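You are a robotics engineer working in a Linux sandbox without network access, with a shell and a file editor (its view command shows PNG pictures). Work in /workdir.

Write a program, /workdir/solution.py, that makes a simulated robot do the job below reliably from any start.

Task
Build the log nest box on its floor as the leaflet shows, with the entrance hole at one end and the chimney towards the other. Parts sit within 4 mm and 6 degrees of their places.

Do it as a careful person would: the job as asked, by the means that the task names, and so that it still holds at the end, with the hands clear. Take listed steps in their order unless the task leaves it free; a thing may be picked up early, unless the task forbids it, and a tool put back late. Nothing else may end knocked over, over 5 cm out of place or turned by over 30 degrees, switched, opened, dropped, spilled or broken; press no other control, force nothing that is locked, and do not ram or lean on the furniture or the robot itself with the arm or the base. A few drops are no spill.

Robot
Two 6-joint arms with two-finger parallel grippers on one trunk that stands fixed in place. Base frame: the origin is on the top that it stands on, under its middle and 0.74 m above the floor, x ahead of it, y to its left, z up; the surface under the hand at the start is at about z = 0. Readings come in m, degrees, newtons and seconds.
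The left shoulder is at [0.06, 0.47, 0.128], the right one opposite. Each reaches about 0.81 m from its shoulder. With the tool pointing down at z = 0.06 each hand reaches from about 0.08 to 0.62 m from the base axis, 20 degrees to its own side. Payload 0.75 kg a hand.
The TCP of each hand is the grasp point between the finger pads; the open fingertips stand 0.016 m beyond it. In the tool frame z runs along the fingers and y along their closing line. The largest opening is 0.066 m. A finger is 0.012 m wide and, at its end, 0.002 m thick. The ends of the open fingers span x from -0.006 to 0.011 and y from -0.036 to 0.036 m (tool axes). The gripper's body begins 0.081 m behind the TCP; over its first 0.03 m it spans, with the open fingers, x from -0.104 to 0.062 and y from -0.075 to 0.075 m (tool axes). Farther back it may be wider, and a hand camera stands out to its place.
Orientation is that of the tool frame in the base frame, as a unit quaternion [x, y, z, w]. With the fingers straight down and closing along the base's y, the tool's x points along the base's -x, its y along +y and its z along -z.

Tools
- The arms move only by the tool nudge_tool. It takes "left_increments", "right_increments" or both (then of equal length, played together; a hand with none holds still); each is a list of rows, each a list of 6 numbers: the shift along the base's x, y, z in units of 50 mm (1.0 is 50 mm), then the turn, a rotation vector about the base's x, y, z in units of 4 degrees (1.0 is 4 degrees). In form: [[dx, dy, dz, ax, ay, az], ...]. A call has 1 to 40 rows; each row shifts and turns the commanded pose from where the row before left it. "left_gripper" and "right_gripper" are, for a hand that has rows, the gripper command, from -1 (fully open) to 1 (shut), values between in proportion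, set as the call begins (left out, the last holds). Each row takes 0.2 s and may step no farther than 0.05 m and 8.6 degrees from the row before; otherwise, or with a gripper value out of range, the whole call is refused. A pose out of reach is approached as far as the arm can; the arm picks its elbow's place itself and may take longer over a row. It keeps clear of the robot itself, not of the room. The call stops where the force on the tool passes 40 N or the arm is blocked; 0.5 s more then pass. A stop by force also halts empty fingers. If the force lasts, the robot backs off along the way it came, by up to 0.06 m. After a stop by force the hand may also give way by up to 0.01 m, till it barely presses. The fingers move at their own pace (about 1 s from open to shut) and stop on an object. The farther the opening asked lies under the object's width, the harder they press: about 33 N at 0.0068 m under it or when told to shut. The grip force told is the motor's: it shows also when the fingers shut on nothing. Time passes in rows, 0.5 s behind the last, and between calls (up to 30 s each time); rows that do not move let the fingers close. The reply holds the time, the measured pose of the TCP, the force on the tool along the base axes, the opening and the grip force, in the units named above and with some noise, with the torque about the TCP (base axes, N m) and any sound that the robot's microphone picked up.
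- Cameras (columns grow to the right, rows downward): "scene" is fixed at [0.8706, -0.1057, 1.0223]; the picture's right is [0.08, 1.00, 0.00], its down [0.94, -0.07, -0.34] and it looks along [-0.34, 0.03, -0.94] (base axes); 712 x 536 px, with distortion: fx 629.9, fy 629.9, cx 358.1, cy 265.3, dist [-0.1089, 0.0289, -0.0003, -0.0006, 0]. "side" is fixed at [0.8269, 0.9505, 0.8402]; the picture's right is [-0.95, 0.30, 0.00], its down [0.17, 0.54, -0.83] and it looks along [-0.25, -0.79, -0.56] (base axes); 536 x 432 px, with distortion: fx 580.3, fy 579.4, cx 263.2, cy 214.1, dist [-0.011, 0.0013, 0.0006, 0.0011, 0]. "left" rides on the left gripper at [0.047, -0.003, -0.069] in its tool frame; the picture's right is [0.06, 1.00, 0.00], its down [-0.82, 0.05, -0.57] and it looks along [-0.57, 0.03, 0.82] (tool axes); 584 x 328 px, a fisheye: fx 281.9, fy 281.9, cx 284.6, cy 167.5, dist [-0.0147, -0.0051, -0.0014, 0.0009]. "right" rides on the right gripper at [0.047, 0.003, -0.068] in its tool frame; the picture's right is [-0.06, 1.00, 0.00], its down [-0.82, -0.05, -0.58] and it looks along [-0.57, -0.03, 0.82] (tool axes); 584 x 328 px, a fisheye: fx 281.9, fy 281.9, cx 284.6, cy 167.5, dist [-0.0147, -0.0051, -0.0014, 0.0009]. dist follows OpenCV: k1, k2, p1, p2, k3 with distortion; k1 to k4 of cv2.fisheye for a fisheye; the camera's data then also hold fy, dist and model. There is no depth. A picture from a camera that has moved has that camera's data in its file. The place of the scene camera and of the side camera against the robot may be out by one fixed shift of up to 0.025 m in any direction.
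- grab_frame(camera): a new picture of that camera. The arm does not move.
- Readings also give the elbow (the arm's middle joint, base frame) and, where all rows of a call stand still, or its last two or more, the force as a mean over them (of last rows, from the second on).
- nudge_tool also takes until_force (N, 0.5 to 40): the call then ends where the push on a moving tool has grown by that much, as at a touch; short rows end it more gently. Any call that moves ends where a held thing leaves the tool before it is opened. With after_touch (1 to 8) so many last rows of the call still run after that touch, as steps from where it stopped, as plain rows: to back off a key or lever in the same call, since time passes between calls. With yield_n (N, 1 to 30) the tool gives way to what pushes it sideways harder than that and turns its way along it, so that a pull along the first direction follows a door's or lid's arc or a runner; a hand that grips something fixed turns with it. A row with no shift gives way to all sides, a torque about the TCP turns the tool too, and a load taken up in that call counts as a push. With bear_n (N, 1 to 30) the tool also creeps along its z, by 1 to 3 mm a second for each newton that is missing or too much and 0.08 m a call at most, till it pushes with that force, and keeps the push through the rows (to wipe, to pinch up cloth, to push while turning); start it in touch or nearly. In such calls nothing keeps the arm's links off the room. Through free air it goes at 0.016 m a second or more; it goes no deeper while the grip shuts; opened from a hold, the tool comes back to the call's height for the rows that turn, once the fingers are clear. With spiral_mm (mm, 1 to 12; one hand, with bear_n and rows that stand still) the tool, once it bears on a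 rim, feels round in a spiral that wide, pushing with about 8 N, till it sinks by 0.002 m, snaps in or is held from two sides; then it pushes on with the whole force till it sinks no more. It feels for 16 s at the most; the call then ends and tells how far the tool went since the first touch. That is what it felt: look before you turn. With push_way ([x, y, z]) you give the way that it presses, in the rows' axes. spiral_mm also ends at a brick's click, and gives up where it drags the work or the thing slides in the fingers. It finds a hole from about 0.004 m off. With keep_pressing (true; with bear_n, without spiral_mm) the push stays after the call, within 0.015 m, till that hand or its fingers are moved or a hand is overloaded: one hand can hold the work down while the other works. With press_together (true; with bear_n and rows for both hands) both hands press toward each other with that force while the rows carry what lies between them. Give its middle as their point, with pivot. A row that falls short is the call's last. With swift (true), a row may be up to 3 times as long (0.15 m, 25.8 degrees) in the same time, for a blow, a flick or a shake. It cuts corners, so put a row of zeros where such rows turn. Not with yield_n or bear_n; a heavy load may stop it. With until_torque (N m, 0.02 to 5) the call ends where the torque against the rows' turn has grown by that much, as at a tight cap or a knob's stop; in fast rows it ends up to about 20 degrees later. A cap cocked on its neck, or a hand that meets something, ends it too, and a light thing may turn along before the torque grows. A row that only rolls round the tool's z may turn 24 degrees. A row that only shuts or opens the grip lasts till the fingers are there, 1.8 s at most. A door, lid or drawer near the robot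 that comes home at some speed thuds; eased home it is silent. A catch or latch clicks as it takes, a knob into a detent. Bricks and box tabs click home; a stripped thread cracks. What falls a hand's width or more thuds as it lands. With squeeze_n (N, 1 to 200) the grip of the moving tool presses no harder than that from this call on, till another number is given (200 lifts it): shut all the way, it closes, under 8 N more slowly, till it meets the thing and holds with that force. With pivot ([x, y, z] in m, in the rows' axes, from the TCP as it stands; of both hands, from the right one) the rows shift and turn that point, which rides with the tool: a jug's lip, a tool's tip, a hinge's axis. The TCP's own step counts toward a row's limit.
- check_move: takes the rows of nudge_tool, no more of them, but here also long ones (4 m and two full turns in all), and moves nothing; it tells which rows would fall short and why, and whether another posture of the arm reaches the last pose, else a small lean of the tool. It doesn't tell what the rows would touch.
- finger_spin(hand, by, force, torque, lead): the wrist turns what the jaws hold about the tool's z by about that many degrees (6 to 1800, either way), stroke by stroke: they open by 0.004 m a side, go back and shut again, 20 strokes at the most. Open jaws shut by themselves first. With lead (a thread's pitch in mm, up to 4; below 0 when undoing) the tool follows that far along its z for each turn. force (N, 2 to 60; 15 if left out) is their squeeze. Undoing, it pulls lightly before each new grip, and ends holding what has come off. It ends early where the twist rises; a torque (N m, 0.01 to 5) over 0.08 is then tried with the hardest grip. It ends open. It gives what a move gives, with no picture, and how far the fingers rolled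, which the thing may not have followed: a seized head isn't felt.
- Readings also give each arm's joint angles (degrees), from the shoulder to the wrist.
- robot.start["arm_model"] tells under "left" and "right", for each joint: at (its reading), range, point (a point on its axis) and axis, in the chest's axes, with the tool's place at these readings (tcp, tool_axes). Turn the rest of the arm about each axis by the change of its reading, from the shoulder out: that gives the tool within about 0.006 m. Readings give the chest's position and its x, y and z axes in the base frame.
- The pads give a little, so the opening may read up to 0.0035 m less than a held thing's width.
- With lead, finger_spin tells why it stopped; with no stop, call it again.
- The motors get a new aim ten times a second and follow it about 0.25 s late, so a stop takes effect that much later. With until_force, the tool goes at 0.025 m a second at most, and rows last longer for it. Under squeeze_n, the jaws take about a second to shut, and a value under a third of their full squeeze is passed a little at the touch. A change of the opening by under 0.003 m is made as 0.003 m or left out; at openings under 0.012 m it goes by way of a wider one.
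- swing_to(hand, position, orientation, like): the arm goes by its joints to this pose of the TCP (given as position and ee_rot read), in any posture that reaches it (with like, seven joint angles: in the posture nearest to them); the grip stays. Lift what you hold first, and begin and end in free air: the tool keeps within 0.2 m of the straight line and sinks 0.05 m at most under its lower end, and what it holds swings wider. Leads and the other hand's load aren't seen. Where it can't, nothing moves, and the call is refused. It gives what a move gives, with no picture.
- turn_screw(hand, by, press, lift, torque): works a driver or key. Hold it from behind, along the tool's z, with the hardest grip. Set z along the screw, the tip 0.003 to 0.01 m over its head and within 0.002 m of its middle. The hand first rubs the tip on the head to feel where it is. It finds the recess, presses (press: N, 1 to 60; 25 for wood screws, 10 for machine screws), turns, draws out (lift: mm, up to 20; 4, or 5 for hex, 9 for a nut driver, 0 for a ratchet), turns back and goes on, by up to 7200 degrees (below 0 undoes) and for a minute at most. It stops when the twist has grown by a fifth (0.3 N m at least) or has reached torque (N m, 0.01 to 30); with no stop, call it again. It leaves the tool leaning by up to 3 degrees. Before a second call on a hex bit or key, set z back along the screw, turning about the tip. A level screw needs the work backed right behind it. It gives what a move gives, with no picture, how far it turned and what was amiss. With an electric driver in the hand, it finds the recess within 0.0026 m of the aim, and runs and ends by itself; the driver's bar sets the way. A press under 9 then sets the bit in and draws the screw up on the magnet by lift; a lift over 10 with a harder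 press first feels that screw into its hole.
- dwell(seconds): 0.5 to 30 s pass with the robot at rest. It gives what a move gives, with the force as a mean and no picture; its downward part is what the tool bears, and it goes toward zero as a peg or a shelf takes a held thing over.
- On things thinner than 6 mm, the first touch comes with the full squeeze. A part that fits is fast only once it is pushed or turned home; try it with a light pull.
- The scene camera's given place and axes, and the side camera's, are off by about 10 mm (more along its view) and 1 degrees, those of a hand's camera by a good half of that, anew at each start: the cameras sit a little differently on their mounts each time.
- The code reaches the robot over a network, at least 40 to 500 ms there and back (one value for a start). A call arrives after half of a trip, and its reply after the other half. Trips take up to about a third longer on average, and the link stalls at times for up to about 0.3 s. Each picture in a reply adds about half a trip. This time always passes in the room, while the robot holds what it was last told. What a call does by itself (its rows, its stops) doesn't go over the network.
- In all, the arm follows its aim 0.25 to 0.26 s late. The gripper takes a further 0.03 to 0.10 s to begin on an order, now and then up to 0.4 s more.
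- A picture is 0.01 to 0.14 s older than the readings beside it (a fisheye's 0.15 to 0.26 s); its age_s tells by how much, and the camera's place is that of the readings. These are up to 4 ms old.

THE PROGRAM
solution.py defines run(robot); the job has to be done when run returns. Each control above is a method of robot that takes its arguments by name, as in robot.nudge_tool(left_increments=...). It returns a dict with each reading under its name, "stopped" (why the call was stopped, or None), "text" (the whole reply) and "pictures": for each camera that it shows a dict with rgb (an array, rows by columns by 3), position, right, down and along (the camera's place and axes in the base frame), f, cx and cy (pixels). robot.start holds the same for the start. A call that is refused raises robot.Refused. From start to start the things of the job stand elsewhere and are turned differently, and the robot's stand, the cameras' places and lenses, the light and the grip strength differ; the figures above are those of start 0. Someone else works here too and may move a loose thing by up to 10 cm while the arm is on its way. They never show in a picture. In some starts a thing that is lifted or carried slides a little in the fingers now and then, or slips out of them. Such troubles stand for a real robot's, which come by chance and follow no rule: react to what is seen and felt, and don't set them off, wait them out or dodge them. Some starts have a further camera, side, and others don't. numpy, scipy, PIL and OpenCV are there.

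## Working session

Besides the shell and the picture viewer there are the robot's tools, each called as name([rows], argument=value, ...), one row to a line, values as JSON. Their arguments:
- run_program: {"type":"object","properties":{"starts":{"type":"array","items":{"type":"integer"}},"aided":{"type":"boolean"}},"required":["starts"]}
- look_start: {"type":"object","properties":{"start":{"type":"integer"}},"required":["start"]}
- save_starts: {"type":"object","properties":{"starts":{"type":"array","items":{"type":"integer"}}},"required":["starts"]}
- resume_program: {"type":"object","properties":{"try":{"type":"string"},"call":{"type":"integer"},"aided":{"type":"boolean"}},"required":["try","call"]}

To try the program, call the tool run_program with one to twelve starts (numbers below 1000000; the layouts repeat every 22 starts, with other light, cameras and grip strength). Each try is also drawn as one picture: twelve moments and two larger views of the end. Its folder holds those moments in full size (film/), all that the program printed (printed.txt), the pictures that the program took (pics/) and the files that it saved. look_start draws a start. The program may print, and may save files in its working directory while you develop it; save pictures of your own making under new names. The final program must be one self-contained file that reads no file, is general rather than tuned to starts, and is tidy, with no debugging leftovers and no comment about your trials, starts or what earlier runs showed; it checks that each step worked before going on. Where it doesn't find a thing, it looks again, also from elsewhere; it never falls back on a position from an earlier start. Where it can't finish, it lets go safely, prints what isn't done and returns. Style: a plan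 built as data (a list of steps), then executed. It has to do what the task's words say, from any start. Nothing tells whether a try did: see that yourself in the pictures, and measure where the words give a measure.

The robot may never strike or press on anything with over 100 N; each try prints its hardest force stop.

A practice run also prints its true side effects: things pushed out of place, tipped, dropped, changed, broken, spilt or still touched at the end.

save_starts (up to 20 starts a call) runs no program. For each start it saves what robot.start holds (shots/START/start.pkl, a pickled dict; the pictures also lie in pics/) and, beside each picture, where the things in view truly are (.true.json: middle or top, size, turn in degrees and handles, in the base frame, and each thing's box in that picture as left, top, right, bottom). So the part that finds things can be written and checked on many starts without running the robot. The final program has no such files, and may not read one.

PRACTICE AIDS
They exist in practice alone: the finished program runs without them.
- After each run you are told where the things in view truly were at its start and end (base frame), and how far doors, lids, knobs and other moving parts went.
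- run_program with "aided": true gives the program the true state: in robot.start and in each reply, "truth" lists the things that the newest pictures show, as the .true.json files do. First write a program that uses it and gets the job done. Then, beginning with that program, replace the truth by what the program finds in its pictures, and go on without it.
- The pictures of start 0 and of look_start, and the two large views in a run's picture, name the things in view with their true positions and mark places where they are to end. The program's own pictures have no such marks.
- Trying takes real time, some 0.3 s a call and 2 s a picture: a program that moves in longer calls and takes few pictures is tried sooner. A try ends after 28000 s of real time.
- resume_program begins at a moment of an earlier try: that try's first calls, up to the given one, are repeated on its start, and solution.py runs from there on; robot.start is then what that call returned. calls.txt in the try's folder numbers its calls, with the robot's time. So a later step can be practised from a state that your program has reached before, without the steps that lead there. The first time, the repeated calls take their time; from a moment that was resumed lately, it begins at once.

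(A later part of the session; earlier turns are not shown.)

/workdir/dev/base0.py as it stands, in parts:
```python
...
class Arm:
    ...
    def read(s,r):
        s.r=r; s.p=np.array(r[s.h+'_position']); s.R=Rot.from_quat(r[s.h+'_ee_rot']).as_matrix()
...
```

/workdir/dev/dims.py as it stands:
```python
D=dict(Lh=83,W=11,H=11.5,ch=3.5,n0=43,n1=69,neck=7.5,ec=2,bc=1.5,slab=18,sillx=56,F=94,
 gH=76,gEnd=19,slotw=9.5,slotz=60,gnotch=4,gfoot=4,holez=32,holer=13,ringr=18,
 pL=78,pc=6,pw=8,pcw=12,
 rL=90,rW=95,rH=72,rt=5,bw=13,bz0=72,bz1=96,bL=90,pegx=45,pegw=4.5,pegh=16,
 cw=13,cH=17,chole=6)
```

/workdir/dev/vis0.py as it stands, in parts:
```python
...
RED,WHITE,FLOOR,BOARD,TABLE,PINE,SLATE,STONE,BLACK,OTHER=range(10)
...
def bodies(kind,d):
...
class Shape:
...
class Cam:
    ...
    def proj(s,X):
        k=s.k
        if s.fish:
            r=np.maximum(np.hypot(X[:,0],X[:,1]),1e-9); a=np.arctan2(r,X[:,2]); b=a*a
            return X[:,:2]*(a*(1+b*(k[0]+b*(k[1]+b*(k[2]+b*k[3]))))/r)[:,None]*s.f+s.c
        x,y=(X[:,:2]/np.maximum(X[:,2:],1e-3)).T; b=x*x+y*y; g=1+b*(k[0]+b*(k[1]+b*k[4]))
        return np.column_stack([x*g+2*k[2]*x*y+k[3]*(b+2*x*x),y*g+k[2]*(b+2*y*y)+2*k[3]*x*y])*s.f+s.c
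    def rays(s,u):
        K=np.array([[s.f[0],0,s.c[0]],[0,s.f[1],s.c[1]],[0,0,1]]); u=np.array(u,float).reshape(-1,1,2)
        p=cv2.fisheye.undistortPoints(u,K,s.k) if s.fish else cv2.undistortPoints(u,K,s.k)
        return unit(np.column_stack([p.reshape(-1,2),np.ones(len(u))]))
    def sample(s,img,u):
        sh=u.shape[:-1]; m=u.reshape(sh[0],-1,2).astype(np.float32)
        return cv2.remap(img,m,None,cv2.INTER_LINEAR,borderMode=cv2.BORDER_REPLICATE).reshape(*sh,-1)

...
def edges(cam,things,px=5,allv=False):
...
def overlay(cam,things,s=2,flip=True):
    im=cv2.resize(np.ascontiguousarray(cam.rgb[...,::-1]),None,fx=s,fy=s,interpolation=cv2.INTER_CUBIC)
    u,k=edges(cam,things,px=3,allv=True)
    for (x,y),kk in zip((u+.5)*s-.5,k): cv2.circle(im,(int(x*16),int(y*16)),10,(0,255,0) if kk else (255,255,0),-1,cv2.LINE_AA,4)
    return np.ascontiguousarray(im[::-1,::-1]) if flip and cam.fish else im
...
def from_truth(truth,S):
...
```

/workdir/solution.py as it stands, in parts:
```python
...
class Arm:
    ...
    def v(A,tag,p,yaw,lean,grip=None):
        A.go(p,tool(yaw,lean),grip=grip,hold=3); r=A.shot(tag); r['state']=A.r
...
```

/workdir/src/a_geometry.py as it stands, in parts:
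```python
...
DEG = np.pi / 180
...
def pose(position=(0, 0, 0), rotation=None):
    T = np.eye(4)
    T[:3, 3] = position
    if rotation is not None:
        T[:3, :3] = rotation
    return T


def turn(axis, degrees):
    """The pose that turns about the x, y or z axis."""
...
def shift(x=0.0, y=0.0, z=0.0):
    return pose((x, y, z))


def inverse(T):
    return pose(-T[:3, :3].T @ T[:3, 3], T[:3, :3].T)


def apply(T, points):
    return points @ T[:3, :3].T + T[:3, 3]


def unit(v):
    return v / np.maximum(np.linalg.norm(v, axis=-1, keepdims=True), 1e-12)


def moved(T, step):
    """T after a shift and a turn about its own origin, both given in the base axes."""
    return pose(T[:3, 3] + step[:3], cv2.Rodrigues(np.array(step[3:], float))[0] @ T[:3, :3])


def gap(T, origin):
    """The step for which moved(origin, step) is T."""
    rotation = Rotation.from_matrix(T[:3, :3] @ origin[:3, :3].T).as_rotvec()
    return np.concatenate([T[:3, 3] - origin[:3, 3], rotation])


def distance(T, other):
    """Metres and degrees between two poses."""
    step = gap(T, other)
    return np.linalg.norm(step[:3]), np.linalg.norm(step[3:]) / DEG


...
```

View /workdir/v/a.png

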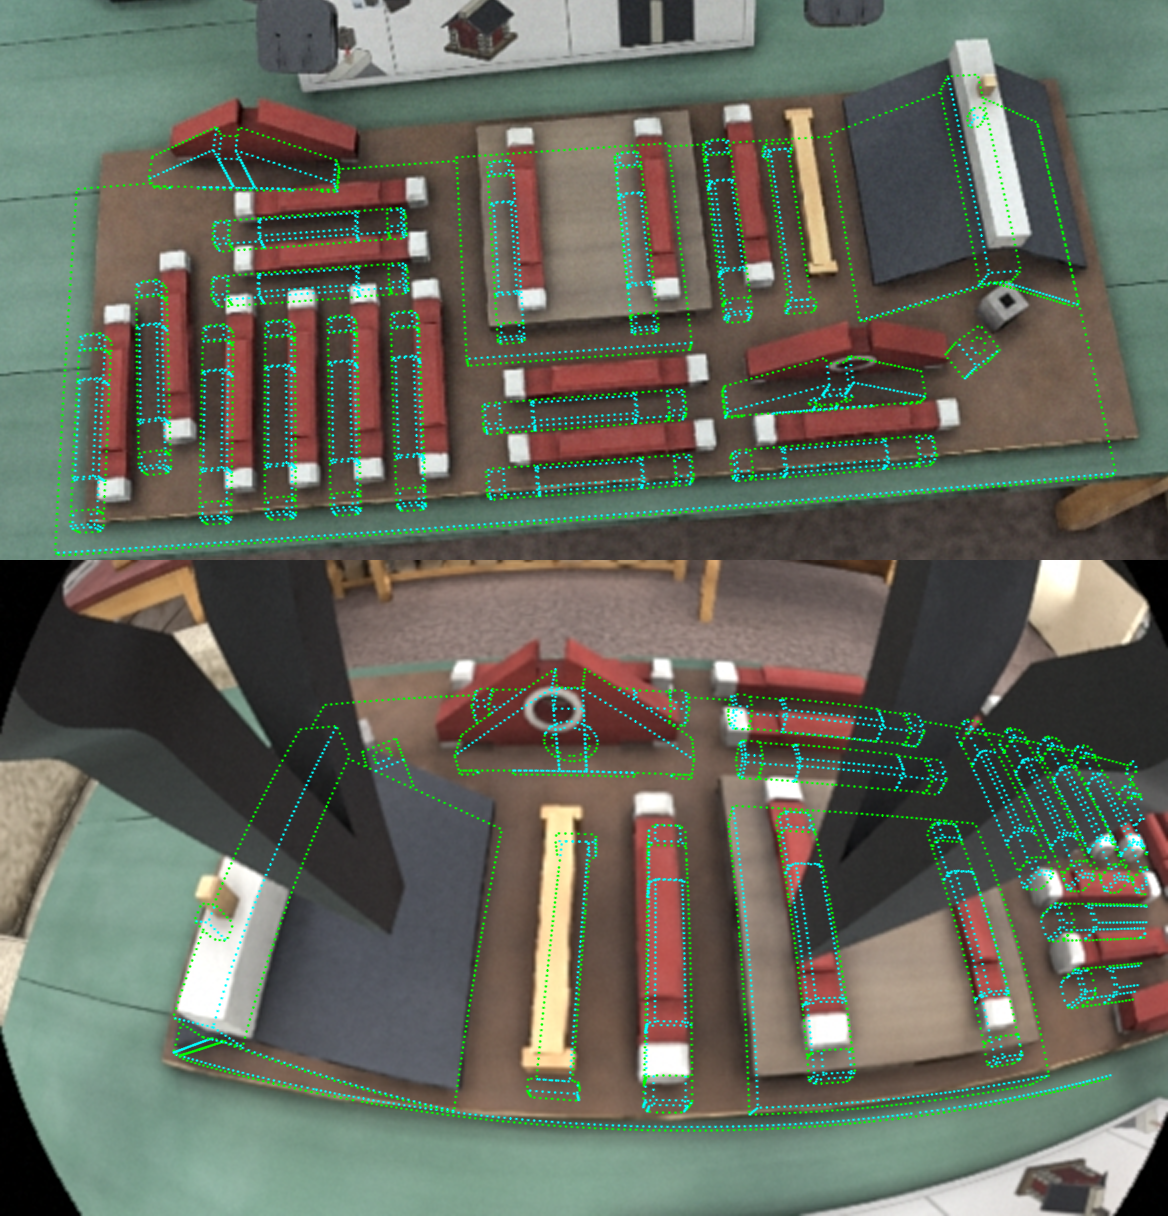

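```bash
cd /workdir; cat >> dev/vis0.py <<'E'
COL=np.array([[.95,0,.25,.13],[0,0,.05,.06],[.13,-.14,.06,.07],[.26,-.11,.07,.07],[-.35,-.15,.1,.1],[.2,-.4,.09,.15],[-.04,.15,.05,.08],[0,0,.05,.06],[0,0,.1,.1],[0,0,9,9]])
LUM=np.array([[25,120],[130,255],[70,200],[45,150],[70,220],[100,255],[30,120],[70,220],[0,70],[0,255]])
def match(rgb,c):
    rgb=rgb+4; a=np.log(rgb[...,0]/rgb[...,1]); b=np.log(rgb[...,2]/rgb[...,1]); l=np.log(rgb[...,1])
    m=COL[c]; lo=np.log(LUM[c]+4.)
    d=((a-m[...,0])/m[...,2])**2+((b-m[...,1])/m[...,3])**2+(np.maximum(0,np.maximum(lo[...,0]-l,l-lo[...,1]))/.15)**2
    return 1/(1+d/6)**2
def search(cam,E,R):
    s=np.arange(-R-3,R+3.1); t=E['n'][:,::-1]*[1,-1]
    pts=E['u'][:,None]+s[None,:,None]*E['n'][:,None]
    p=sum(cam.sample(cam.img,pts+k*t[:,None]) for k in(-1,0,1))/3
    A=(p[:,:-6]+p[:,1:-5])/2; B=(p[:,5:-1]+p[:,6:])/2
    fit=match(A,E['a'][:,None])*match(B,E['b'][:,None])
    way=unit(B-A); gr=(p[:,2:]-p[:,:-2])
    g0,g1,g2=[(gr[:,k:k+2*R+1]*way).sum(2) for k in(1,2,3)]
    sc=np.sqrt(fit)*np.minimum(g1,40)/40*((g1>=g0)&(g1>g2))*np.exp(-.5*(s[3:-3]/(R+1))**2)
    k=sc.argmax(1); i=np.arange(len(k))
    w=way[i,k]; win=p[i[:,None],k[:,None]+np.arange(7)]; pr=(win*w[:,None]).sum(2)
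    d=np.maximum(np.diff(pr,axis=1),0)**2
    off=(d*(np.arange(6)-2.5)).sum(1)/(d.sum(1)+1e-6)
    ok=(sc[i,k]>.06)&(fit[i,k]>.02)
    return s[3:-3][k]+off,ok,np.minimum(1,sc[i,k]*2.5)
def coarse(cam,things,rng=7):
    E=edges(cam,things,px=9); m=(E['a']==RED)|(E['b']==RED)
    if m.sum()<10: return
    E={k:v[m] for k,v in E.items()}
    red=cv2.GaussianBlur(match(cam.img,RED).astype(np.float32),(0,0),2)
    sg=np.where(E['a']==RED,-1,1)[:,None]
    ra=cam.rays(E['u']+3*sg*E['n']); rb=cam.rays(E['u']-3*sg*E['n'])
    st=3/cam.f[0]; g=np.arange(-rng*DEG,rng*DEG,st)
    C=np.array(list(itertools.product(g,g,np.arange(-6,7,2)*DEG if cam.fish else [0])))
    Rm=Rotation.from_rotvec(C).as_matrix()
    def look(r): return cam.sample(red,cam.proj((r@Rm).reshape(-1,3)).reshape(len(C),-1,2))[...,0].mean(1)
    sc=look(ra)-look(rb); b=sc.argmax()
    cam.T[:3,:3]=cam.T[:3,:3]@Rm[b]
    return sc[b]
def fitcam(cam,things,Rs=(12,9,6,4,3,2,2),use=None):
    for R in Rs:
        E=edges(cam,things); r,ok,w=search(cam,E,R)
        if use is not None: ok&=np.isin(E['W'],use)
        J=-np.hstack([E['g'],np.cross(E['P']-cam.T[:3,3],E['g'])])[ok]; r=r[ok]; w=w[ok]
        L=np.diag(1/np.array([.03]*3+[5*DEG]*3)**2); e=gap(cam.T,cam.T0); x=np.zeros(6)
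        for c in(R,R/2,max(R/4,.5),max(R/4,.5)):
            ww=w/(1+((r-J@x)/c)**2)
            x=np.linalg.solve(J.T@(J*ww[:,None])+L,J.T@(ww*r)-L@e)
        cam.T=moved(cam.T,x)
    return len(E['u']),ok.sum(),np.median(np.abs(r-J@x))
E
cat > dev/t2.py <<'E'
exec(open('/workdir/dev/vis0.py').read())
import time
S={k:Shape(bodies(k,D)) for k in 'log floor gable entrance pole roof chimney board'.split()}
st=pickle.load(open('shots/0/start.pkl','rb')); truth=json.load(open('shots/0/pics/000_scene.true.json'))['things']
W=from_truth(truth,S); use=np.arange(len(W)); W+=[('board',shift(.505,-.07,.012)),('roof',shift(.43,.27,.012)@turn('z',180)),('chimney',shift(.56,.26,.029)@turn('z',30))]
th=[(S[k],T) for k,T in W]
L=dict(pickle.load(open('runs/004_start0/log.pkl','rb')))
pics={k:v for k,v in st['pictures'].items()}
pics.update({k:list(r['pictures'].values())[0] for k,r in L.items()})
cams={}
for k,p in pics.items():
    c=Cam(p); t=time.time(); s=coarse(c,th,7 if c.fish else 3); t1=time.time(); q=fitcam(c,th,use=use); e=gap(c.T,c.T0)
    print(k,s and round(s,2),q[:2],round(q[2],2),(e[:3]*1e3).round(1),(e[3:]/DEG).round(1),'%.2f %.2f'%(t1-t,time.time()-t1)); cams[k]=c
pickle.dump({k:(pics[k],c.T) for k,c in cams.items()},open('dev/cams0.pkl','wb'))
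cv2.imwrite('v/a.png',np.vstack([np.hstack([overlay(cams[k],th,1.6) for k in r]) for r in(('r1','r8'),('r11','r14'),('l1','l4'))]))
E
python3 dev/t2.py
```

```text
scene 0.36 (1163, np.int64(792)) 0.56 [-1.6  9.3  2.8] [-1.7 -1.6 -0.1] 0.06 0.22
right 0.26 (1136, np.int64(695)) 0.49 [ 5.5 -0.3 12.5] [ 0.7  3.2 -6.3] 0.22 0.26
left 0.25 (1086, np.int64(538)) 0.45 [-1.9  5.  -3.1] [-1.1  2.6 -2.2] 0.11 0.24
side 0.38 (751, np.int64(442)) 0.34 [15.8  9.7 -2.6] [-0.2 -0.3 -0.5] 0.02 0.16
r0 0.27 (1099, np.int64(733)) 0.41 [ 8.3 -1.6 11. ] [ 0.3  2.8 -5.7] 0.18 0.24
r1 0.2 (945, np.int64(647)) 0.45 [ 7.9 -0.1 11.2] [ 1.2  3.1 -6.3] 0.14 0.19
r2 0.19 (1129, np.int64(716)) 0.64 [-0.8  1.9  6.8] [ 2.9  2.5 -6.9] 0.14 0.25
r3 0.2 (975, np.int64(530)) 0.59 [-1.  -2.7  7.7] [ 3.   3.5 -6. ] 0.16 0.25
r4 0.15 (542, np.int64(185)) 0.54 [-0.  -4.2  7.7] [ 3.8  4.7 -3.5] 0.08 0.27
r5 0.11 (513, np.int64(133)) 0.33 [-0.5 -3.9  8.2] [ 3.9  4.6 -4. ] 0.07 0.33
r6 0.24 (826, np.int64(474)) 0.45 [-0.1 -4.2  7.4] [ 3.8  4.2 -4.8] 0.11 0.23
r7 0.21 (1014, np.int64(687)) 0.49 [ 2.1 -1.8  8.4] [ 3.6  4.7 -5.3] 0.20 0.29
r8 0.1 (799, np.int64(484)) 0.42 [ 3.9 -0.7  9.4] [ 3.9  5.2 -4.6] 0.14 0.30
r9 0.28 (941, np.int64(658)) 0.49 [ 1.1 -0.3  6.5] [ 3.5  3.9 -5.6] 0.15 0.24
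r10 0.23 (786, np.int64(501)) 0.56 [-1.8 -7.2  4.8] [ 1.7  3.3 -7. ] 0.11 0.18
r11 0.17 (610, np.int64(366)) 0.58 [ 1.8 -9.1  6.7] [ 0.5  3.4 -7.1] 0.09 0.14
r12 0.19 (878, np.int64(637)) 0.38 [ 0.5 -3.7  8.7] [ 1.3  4.  -6.5] 0.11 0.22
r13 0.15 (807, np.int64(498)) 0.48 [ 0.  -4.2 10.2] [ 2.3  6.1 -5.3] 0.10 0.22
r14 0.16 (816, np.int64(589)) 0.62 [ 2.6 -5.1 11.1] [ 0.4  4.4 -6.4] 0.11 0.17
g0.5 0.14 (825, np.int64(384)) 0.52 [ 1.5 -5.1 11.1] [ 0.4  4.1 -6.6] 0.12 0.21
g0 0.14 (820, np.int64(444)) 0.58 [ 1.6 -5.2 11. ] [ 0.5  4.1 -6.5] 0.12 0.20
g-0.5 0.15 (818, np.int64(518)) 0.57 [ 2.5 -5.2 11.2] [ 0.4  4.4 -6.4] 0.11 0.17
g1 0.14 (825, np.int64(320)) 0.43 [ 2.5 -4.9 11. ] [ 0.5  4.4 -6.6] 0.11 0.21
l0 0.24 (1138, np.int64(528)) 0.5 [ 0.6  5.  -1.3] [-2.   2.8 -2.1] 0.11 0.23
l1 0.18 (648, np.int64(271)) 0.49 [ 7.9  6.1 -4. ] [ 0.5  3.4 -0.4] 0.07 0.16
l2 0.28 (1021, np.int64(701)) 0.42 [ 1.2  5.2 -4.5] [-1.   2.2 -1.9] 0.13 0.23
l3 0.18 (674, np.int64(325)) 0.39 [ 4.9  4.6 -1.6] [-0.2  3.9 -2.1] 0.09 0.16
l4 0.21 (883, np.int64(317)) 0.5 [-1.9  5.7 -2.6] [-2.5  2.2 -1.9] 0.06 0.17
l5 0.16 (770, np.int64(180)) 0.39 [-2.6  3.6 -2. ] [-0.8  2.6 -1.5] 0.05 0.17
l6 0.12 (542, np.int64(97)) 0.47 [ 4.9  1.2 -7. ] [1.3 1.9 1.3] 0.05 0.18
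l7 0.13 (730, np.int64(156)) 0.43 [-4.3  1.8 -6.3] [-1.   2.3 -1.3] 0.05 0.18
l8 0.29 (641, np.int64(268)) 0.39 [  5.1   0.2 -11.8] [-2.4  0.1 -2. ] 0.05 0.18
l9 0.11 (407, np.int64(13)) 0.21 [ 2.3 -8.2  2.1] [-1.2 -1.2 -0.1] 0.02 0.18
l10 0.29 (852, np.int64(334)) 0.31 [ 0.9  3.4 -7.3] [-1.9  0.2 -1.9] 0.08 0.23
l11 0.25 (533, np.int64(208)) 0.33 [ 0.9  3.  -6.5] [-2.1 -1.1 -0.9] 0.05 0.25
l12 0.3 (767, np.int64(290)) 0.4 [-0.9  5.8 -7.7] [-1.6  1.2 -1.2] 0.06 0.16
```

View /workdir/v/a.png

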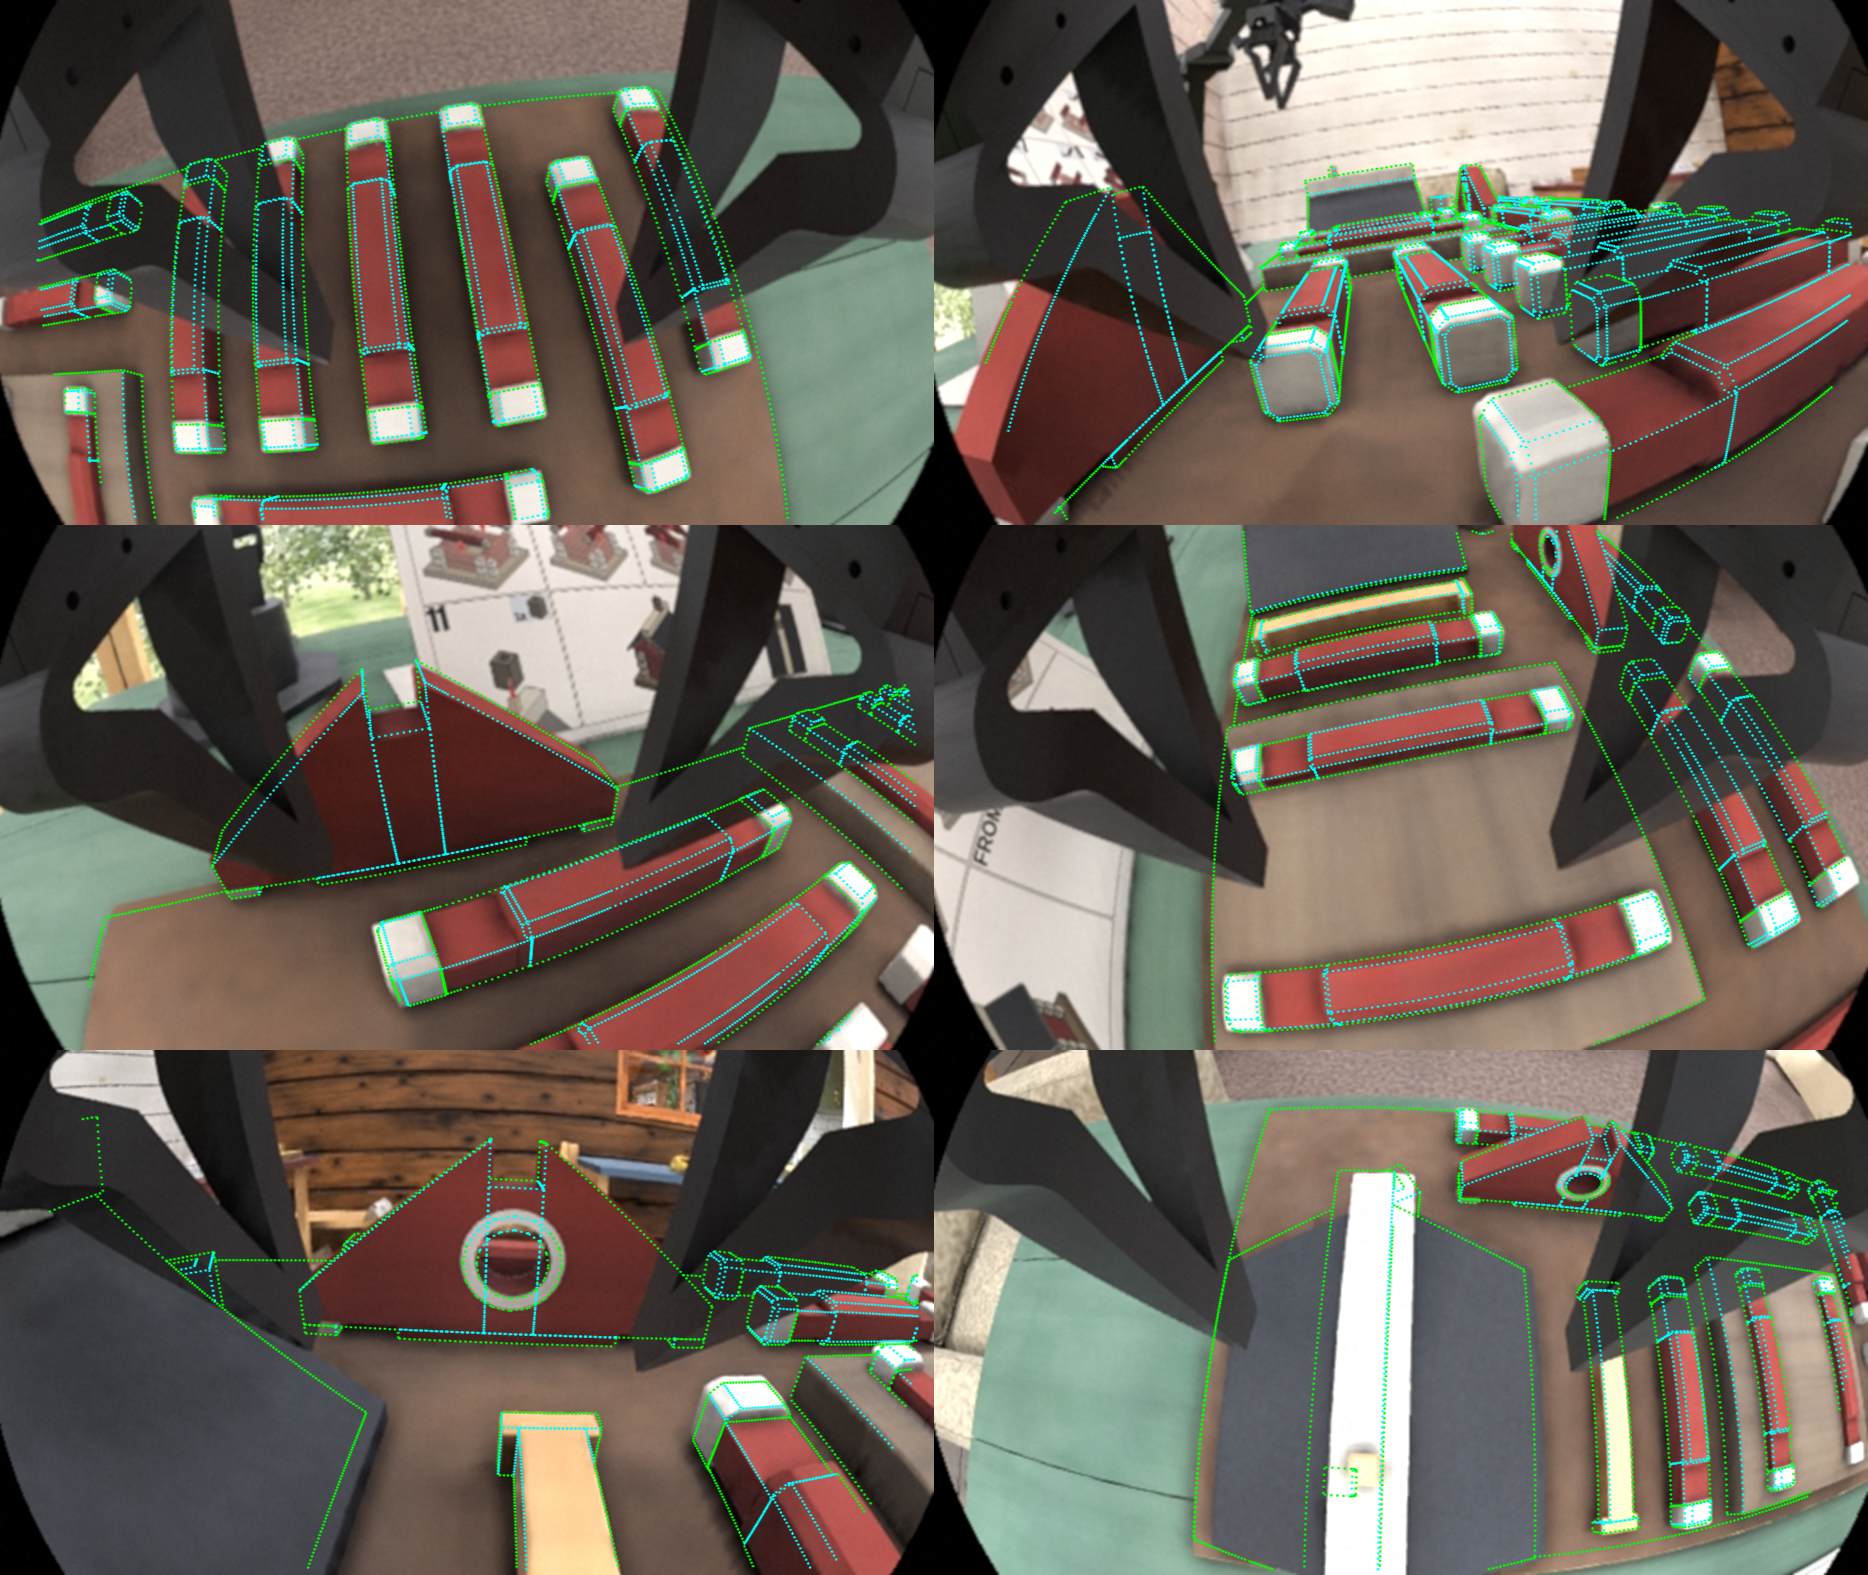

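```bash
cd /workdir; python3 - <<'E'
import pickle,cv2,numpy as np
L=dict(pickle.load(open('runs/004_start0/log.pkl','rb')))
ims=[]
for t in ['r14','g-0.5','g0','g0.5','g1','l2']:
    im=list(L[t]['pictures'].values())[0]['rgb'][...,::-1]
    im=(255*np.clip(im/130.,0,1)**.8).astype(np.uint8)
    s=1.7
    im=cv2.resize(im,None,fx=s,fy=s,interpolation=cv2.INTER_CUBIC)
    for x in range(0,584,50): cv2.putText(im,str(x),(int(x*s),12),0,.4,(255,0,0),1); cv2.line(im,(int(x*s),0),(int(x*s),20),(255,0,0))
    for y in range(50,328,50): cv2.putText(im,str(y),(0,int(y*s)),0,.4,(255,0,0),1); cv2.line(im,(0,int(y*s)),(20,int(y*s)),(255,0,0))
    ims.append(im); print(t,L[t]['state']['right_width'])
cv2.imwrite('v/a.png',np.vstack([np.hstack(ims[i:i+2]) for i in (0,2,4)]))
E
```

```text
r14 0.066
g-0.5 0.0495
g0 0.0324
g0.5 0.0166
g1 0.0
l2 0.0
```

View /workdir/v/a.png

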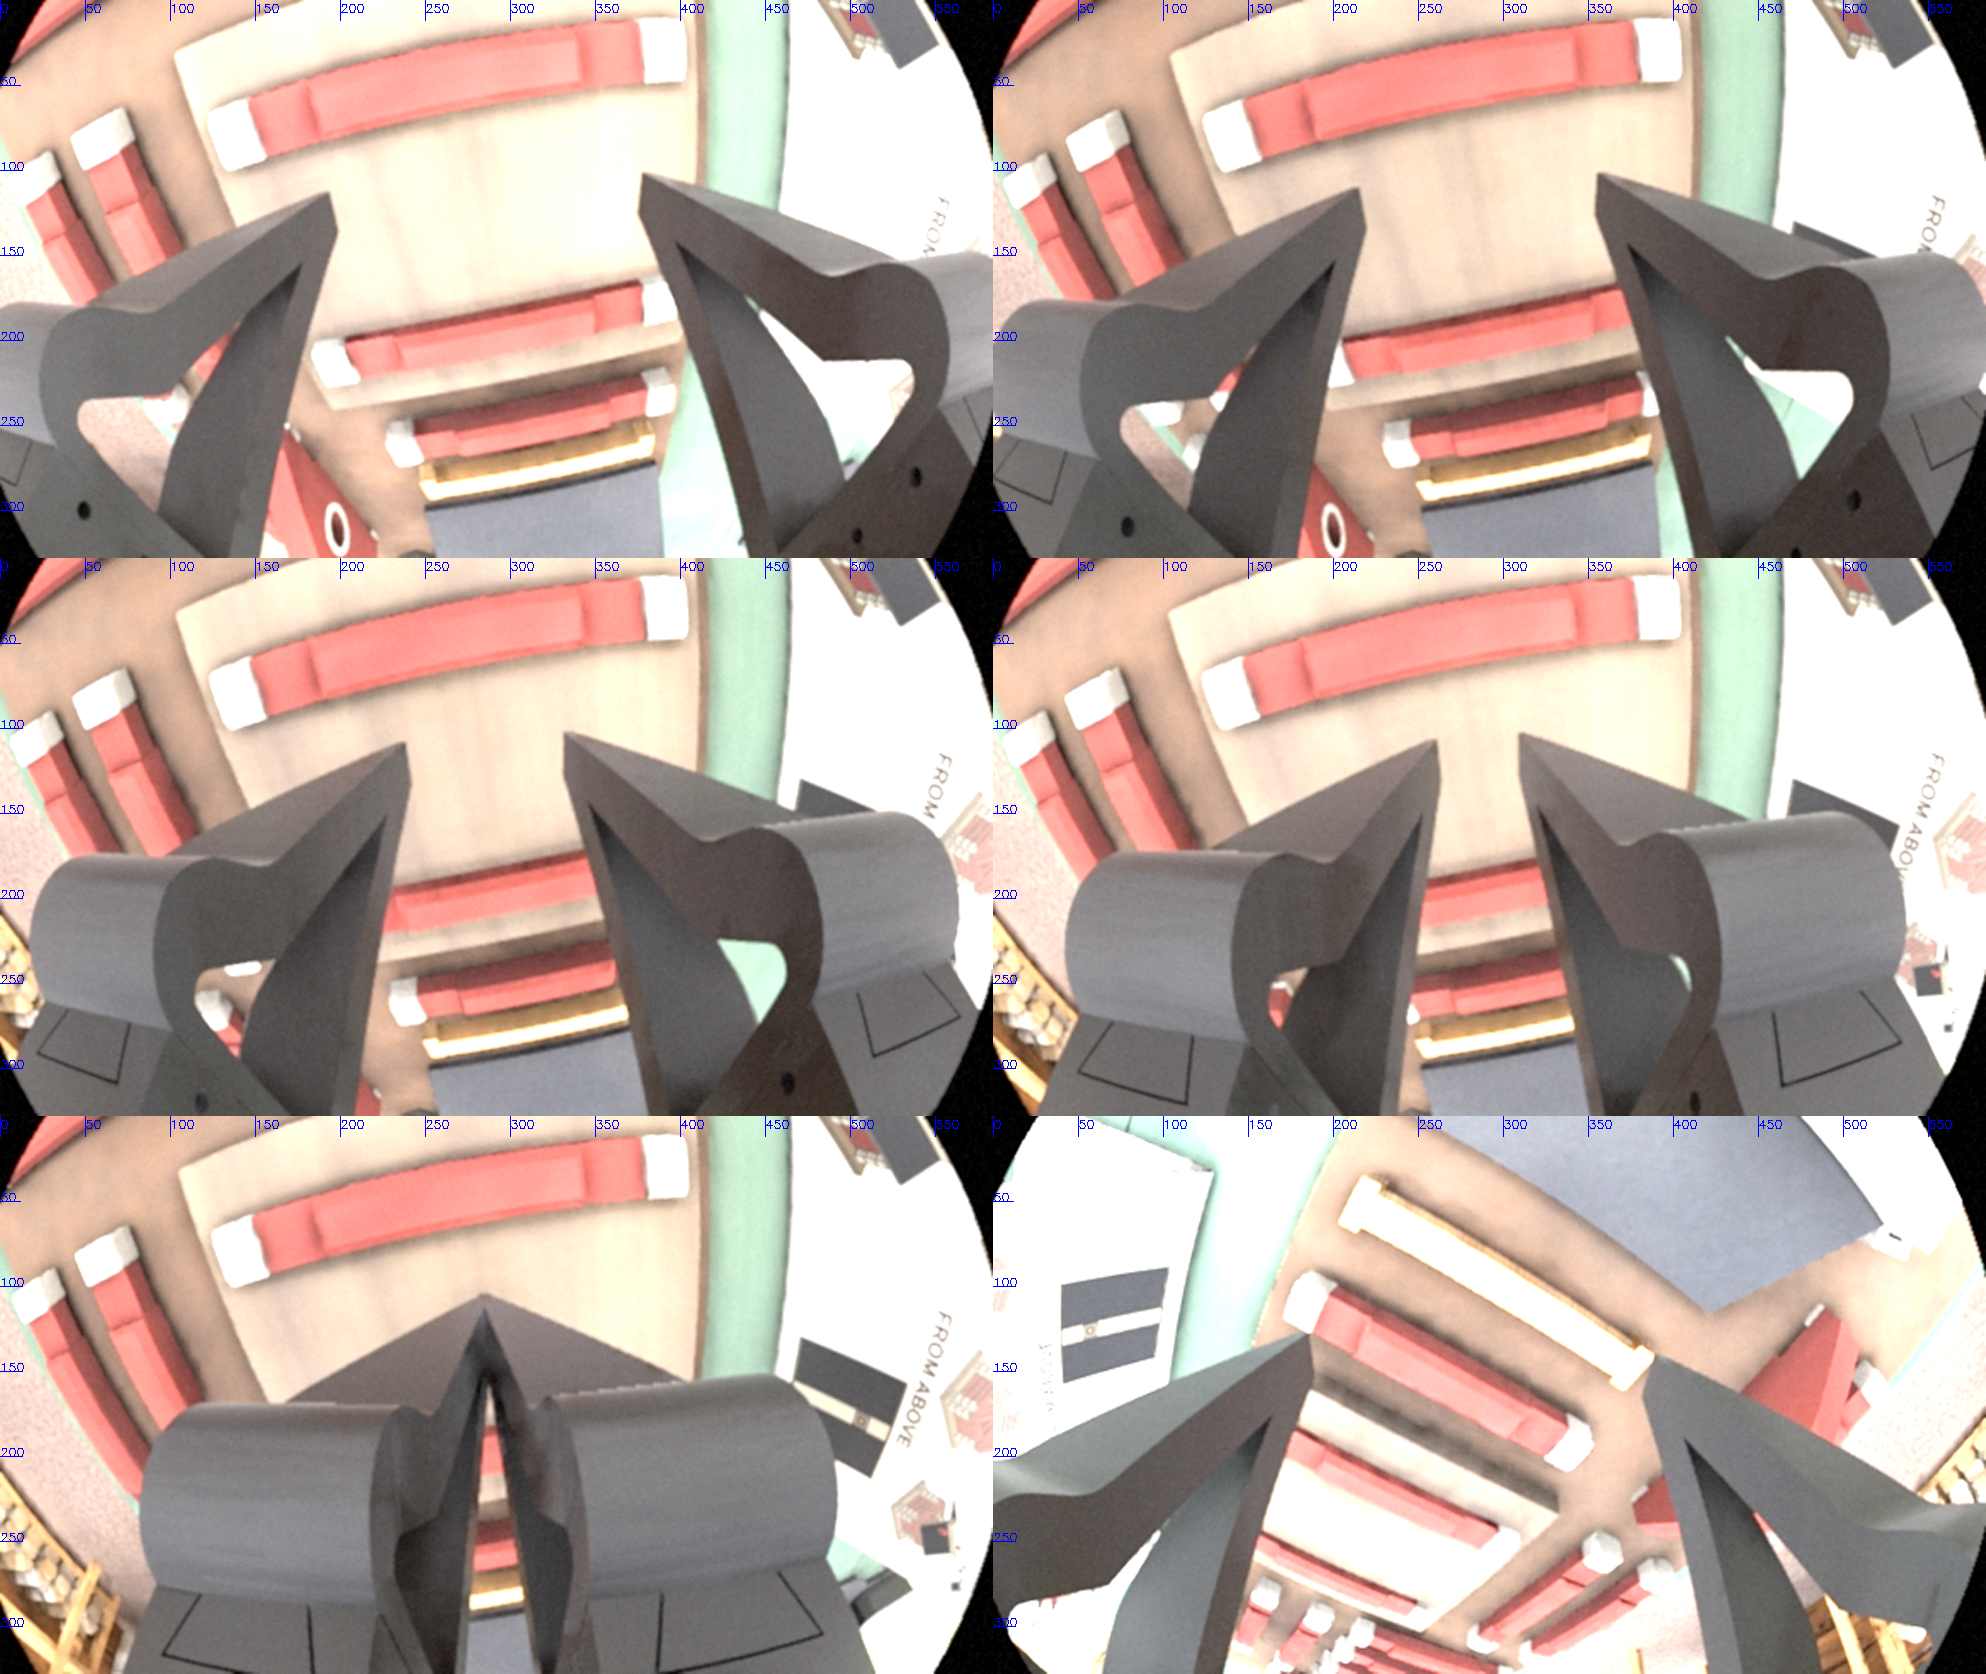

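```bash
cd /workdir; cat > dev/t3.py <<'E'
exec(open('/workdir/dev/vis0.py').read())
from scipy.optimize import least_squares
def toolT(r,h): return pose(r[h+'_position'],Rotation.from_quat(r[h+'_ee_rot']).as_matrix())
for h in('left','right'):
    Ms=[]
    for s in range(40):
        st=pickle.load(open(f'shots/{s}/start.pkl','rb')); Ms.append(inverse(toolT(st,h))@Cam(st['pictures'][h]).T0)
    G=np.array([gap(M,Ms[0]) for M in Ms]); print(h,(G.std(0)*[1e3,1e3,1e3,57,57,57]).round(2)); print(np.mean(Ms,0).round(4))
M=np.mean(Ms,0); c=Cam(st['pictures']['right'])
w={'a':.066,'b':.0495,'c':.0324,'d':.0166,'e':0}
pts={'tipn':[('a',-1,193,114),('b',-1,214,111),('c',-1,238,109),('d',-1,261,107),('a',1,379,102),('b',1,356,102),('c',1,333,102.5),('d',1,310,103)],
'tipf':[('a',-1,198,136),('b',-1,219,135),('c',-1,241,133),('a',1,376,123),('b',1,354,125),('c',1,331,127)],
'valley':[('a',-1,88,186),('b',-1,116,182),('c',-1,159,180),('d',-1,201,179),('a',1,488,162),('b',1,456,164),('c',1,415,167),('d',1,372,170)],
'bumpin':[('a',-1,24,225),('c',-1,90,228),('d',-1,140,230),('e',-1,218,235),('a',1,558,200),('c',1,484,215),('d',1,428,220),('e',1,344,230)],
'bumpout':[('c',-1,18,215),('d',-1,43,220),('e',-1,82,225),('c',1,564,195),('d',1,537,205),('e',1,492,208)],
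'basein':[('a',-1,30,263),('b',-1,61,268),('c',-1,101,278),('d',-1,150,282),('a',1,547,242),('b',1,522,253),('c',1,478,263),('d',1,424,276)],
'baseout':[('c',-1,28,263),('d',-1,55,267),('e',-1,97,277),('c',1,561,237),('d',1,532,245),('e',1,487,262)],
'win':[('a',-1,177,154),('b',-1,201,153),('c',-1,226,151),('d',-1,252,149),('a',1,398,141),('b',1,373,142),('c',1,347,144)]}
for k,v in pts.items():
    def f(x): return np.concatenate([c.proj(apply(inverse(M),np.array([[x[0],sg*(x[1]+w[a]/2)+x[3],x[2]]])))[0]-(u,vv) for a,sg,u,vv in v])
    r=least_squares(f,[0.01,0,-.02,0]); print(k,(r.x*1e3).round(1),np.abs(r.fun).max().round(1))
# far edge + outer ridge rays
for name,v in {'far':[('a',-1,152,327),('c',-1,208,327),('d',-1,238,327),('a',1,437,327),('c',1,379,327),('d',1,350,327)]}.items():
    for a,sg,u,vv in v:
        d=M[:3,:3]@c.rays([(u,vv)])[0]; t=(sg*w[a]/2+0.0013-M[1,3])/d[1]; print(name,a,((M[:3,3]+t*d)*1e3).round(1))
E
python3 dev/t3.py
```

```text
left [0.24 0.2  0.15 0.07 0.06 0.07]
[[ 6.020e-02 -8.166e-01 -5.741e-01  4.710e-02]
 [ 9.982e-01  4.950e-02  3.430e-02 -2.800e-03]
 [ 5.000e-04 -5.751e-01  8.181e-01 -6.840e-02]
 [ 0.000e+00  0.000e+00  0.000e+00  1.000e+00]]
right [0.64 0.67 0.23 0.06 0.06 0.07]
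[[-6.030e-02 -8.164e-01 -5.744e-01  4.700e-02]
 [ 9.982e-01 -4.920e-02 -3.490e-02  3.000e-03]
 [ 3.000e-04 -5.754e-01  8.179e-01 -6.750e-02]
 [ 0.000e+00  0.000e+00  0.000e+00  1.000e+00]]
tipn [ 9.9  0.2 22.3  0.9] 1.4
tipf [ 0.6  0.1 22.4  0.7] 2.7
valley [ 20.9   5.5 -32.3   1.4] 3.2
bumpin [ 26.9   6.3 -49.7   1.4] 3.4
bumpout [ 27.6  23.7 -49.7   1.4] 4.5
basein [ 19.8   8.  -51.9   1.2] 4.3
baseout [ 22.6  22.9 -53.5   2. ] 3.3
win [3.3 2.3 5.5 0.9] 1.3
far a [-12.  -31.7 -45.8]
far c [ -4.1 -14.9 -47.1]
far d [  4.2  -7.  -50. ]
far a [-13.6  34.3 -47.7]
far c [ -3.5  17.5 -48.5]
far d [ 10.1   9.6 -53. ]
```

```bash
cd /workdir; cat > dev/kin0.py <<'E'
class Chain:
    def __init__(s,start,side):
        m=start['arm_model'][side]; P=np.array(m['point'])+start['chest position']; tcp=np.array(m['tcp'])+start['chest position']
        s.sh=P[1]; s.L=[np.linalg.norm(P[3]-P[1]),np.linalg.norm(P[5]-P[3]),np.linalg.norm(tcp-P[5])]
    def ik(s,T):
        w=T[:3,3]-s.L[2]*T[:3,2]-s.sh; D=np.linalg.norm(w); a,b=s.L[:2]
        if D>a+b-1e-4: return None
        q1=np.arctan2(w[1],w[0]); e=np.arctan2(np.hypot(w[0],w[1]),w[2])
        u=e-np.arccos((a*a+D*D-b*b)/(2*a*D)); f=e+np.arccos((b*b+D*D-a*a)/(2*b*D))
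        M=(turn('y',-f/DEG)@turn('z',-q1/DEG)@T)
        return np.array([q1,u,f-u,np.arctan2(M[1,2],M[0,2]),np.arccos(np.clip(M[2,2],-1,1)),np.arctan2(M[2,1],-M[2,0])])
    def frames(s,q):
        q=q/DEG; A=pose(s.sh)@turn('z',q[0]); B=A@turn('y',q[1]); C=B@shift(z=s.L[0])@turn('y',q[2]); D=C@shift(z=s.L[1])@turn('z',q[3]); E=D@turn('y',q[4]); F=E@turn('z',q[5])@shift(z=s.L[2])
        return A,B,C,D,E,F
    def fk(s,q): return s.frames(q)[-1]
    def jac(s,q,p=None):
        F=s.frames(q); p=F[-1][:3,3] if p is None else p
        ax=[f[:3,k] for f,k in zip(F,(2,1,1,2,1,2))]
        return np.array([np.concatenate([np.cross(a,p-f[:3,3]),a]) for a,f in zip(ax,F)]).T
def hand(x,y,z,yaw=0,lean=0,roll=0): return shift(x,y,z)@turn('z',yaw)@turn('x',roll)@turn('y',180-lean)
def toolT(r,h): return pose(r[h+'_position'],Rotation.from_quat(r[h+'_ee_rot']).as_matrix())
E
cat > dev/base1.py <<'E'
import pickle,time
LOG=[]
class Arm:
    def __init__(s,robot,h):
        s.robot,s.h=robot,h; s.ch=Chain(robot.start,h); s.r=robot.start; s.T=toolT(s.r,h); s.cmd=s.T.copy()
    def play(s,path,grip=None,hold=0,**k):
        rows=[]
        for T in path: g=gap(T,s.cmd); rows.append(list(g[:3]/.05)+list(g[3:]/DEG/4)); s.cmd=T
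        rows+=[[0]*6]*hold
        while rows:
            a={s.h+'_increments':rows[:40]}; rows=rows[40:]
            if grip is not None: a[s.h+'_gripper']=grip
            s.r=s.robot.nudge_tool(**a,**k)
        s.T=toolT(s.r,s.h); LOG.append(dict(h=s.h,cmd=s.cmd,r={k:v for k,v in s.r.items() if k not in('text','truth')}))
        if s.r['stopped']: print('STOP',s.r['stopped'])
    def go(s,T,**k):
        a,b=s.ch.ik(s.cmd),s.ch.ik(T)
        for n in range(1,200):
            path=[s.ch.fk(a+(b-a)*i/n) for i in range(n+1)]
            d=np.array([distance(p,q) for p,q in zip(path,path[1:])]).max(0)
            if d[0]<.04 and d[1]<8: break
        s.play(path[1:],**k)
    def shot(s,cam=None):
        r=s.robot.grab_frame(camera=cam or s.h); LOG[-1].setdefault('pics',{}).update(r['pictures'])
def save(robot): pickle.dump((robot.start,LOG),open('log.pkl','wb'))
E
cat src/a_geometry.py dev/kin0.py dev/base1.py - > solution.py <<'E'
def run(robot):
    rng=np.random.default_rng(int(robot.start['pictures']['scene']['f']*10))
    R=Arm(robot,'right'); L=Arm(robot,'left')
    L.go(hand(.36,.55,.25,0,0)); R.go(hand(.36,-.65,.25,0,0)); R.shot('scene'); R.shot('side')
    def tour(A,n,lo,hi):
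        k=0
        while k<n:
            p=rng.uniform(lo,hi); T=hand(*p,rng.uniform(-180,180),rng.uniform(-35,35),rng.normal()*5); q=A.ch.ik(T)
            if q is None or q[2]<20*DEG or abs(q[5])>160*DEG or q[4]<25*DEG or q[4]>115*DEG: continue
            v=T[:3,:3]@[-.4,0,.9]; hit=p+v*(p[2]+.06)/-v[2]
            if not(.42<hit[0]<.62 and -.45<hit[1]<.2): continue
            if (T@[0,0,-.15,1])[0]<.33: continue
            k+=1; A.go(T,hold=2,grip=float(rng.choice([-1,-.3,.33]))); A.shot()
    tour(R,16,[.42,-.45,.14],[.62,0,.2])
    T0=hand(.44,-.07,.13,rng.choice([0,90]),15); R.go(T0,hold=2,grip=-1); R.shot()
    for i in range(40):
        d=rng.normal(size=6)*np.array([1,1,1,5,5,5])*rng.choice([.001,.002,.005])
        R.play([moved(R.cmd,d-.2*gap(R.cmd,T0))],hold=int(rng.choice([0,0,3])))
        if i%4==0: R.play([],hold=1); R.shot()
    R.go(hand(.36,-.55,.25,0,0))
    tour(L,10,[.42,0,.18],[.6,.3,.22])
    save(robot)
E
```

```text
(no output)
```

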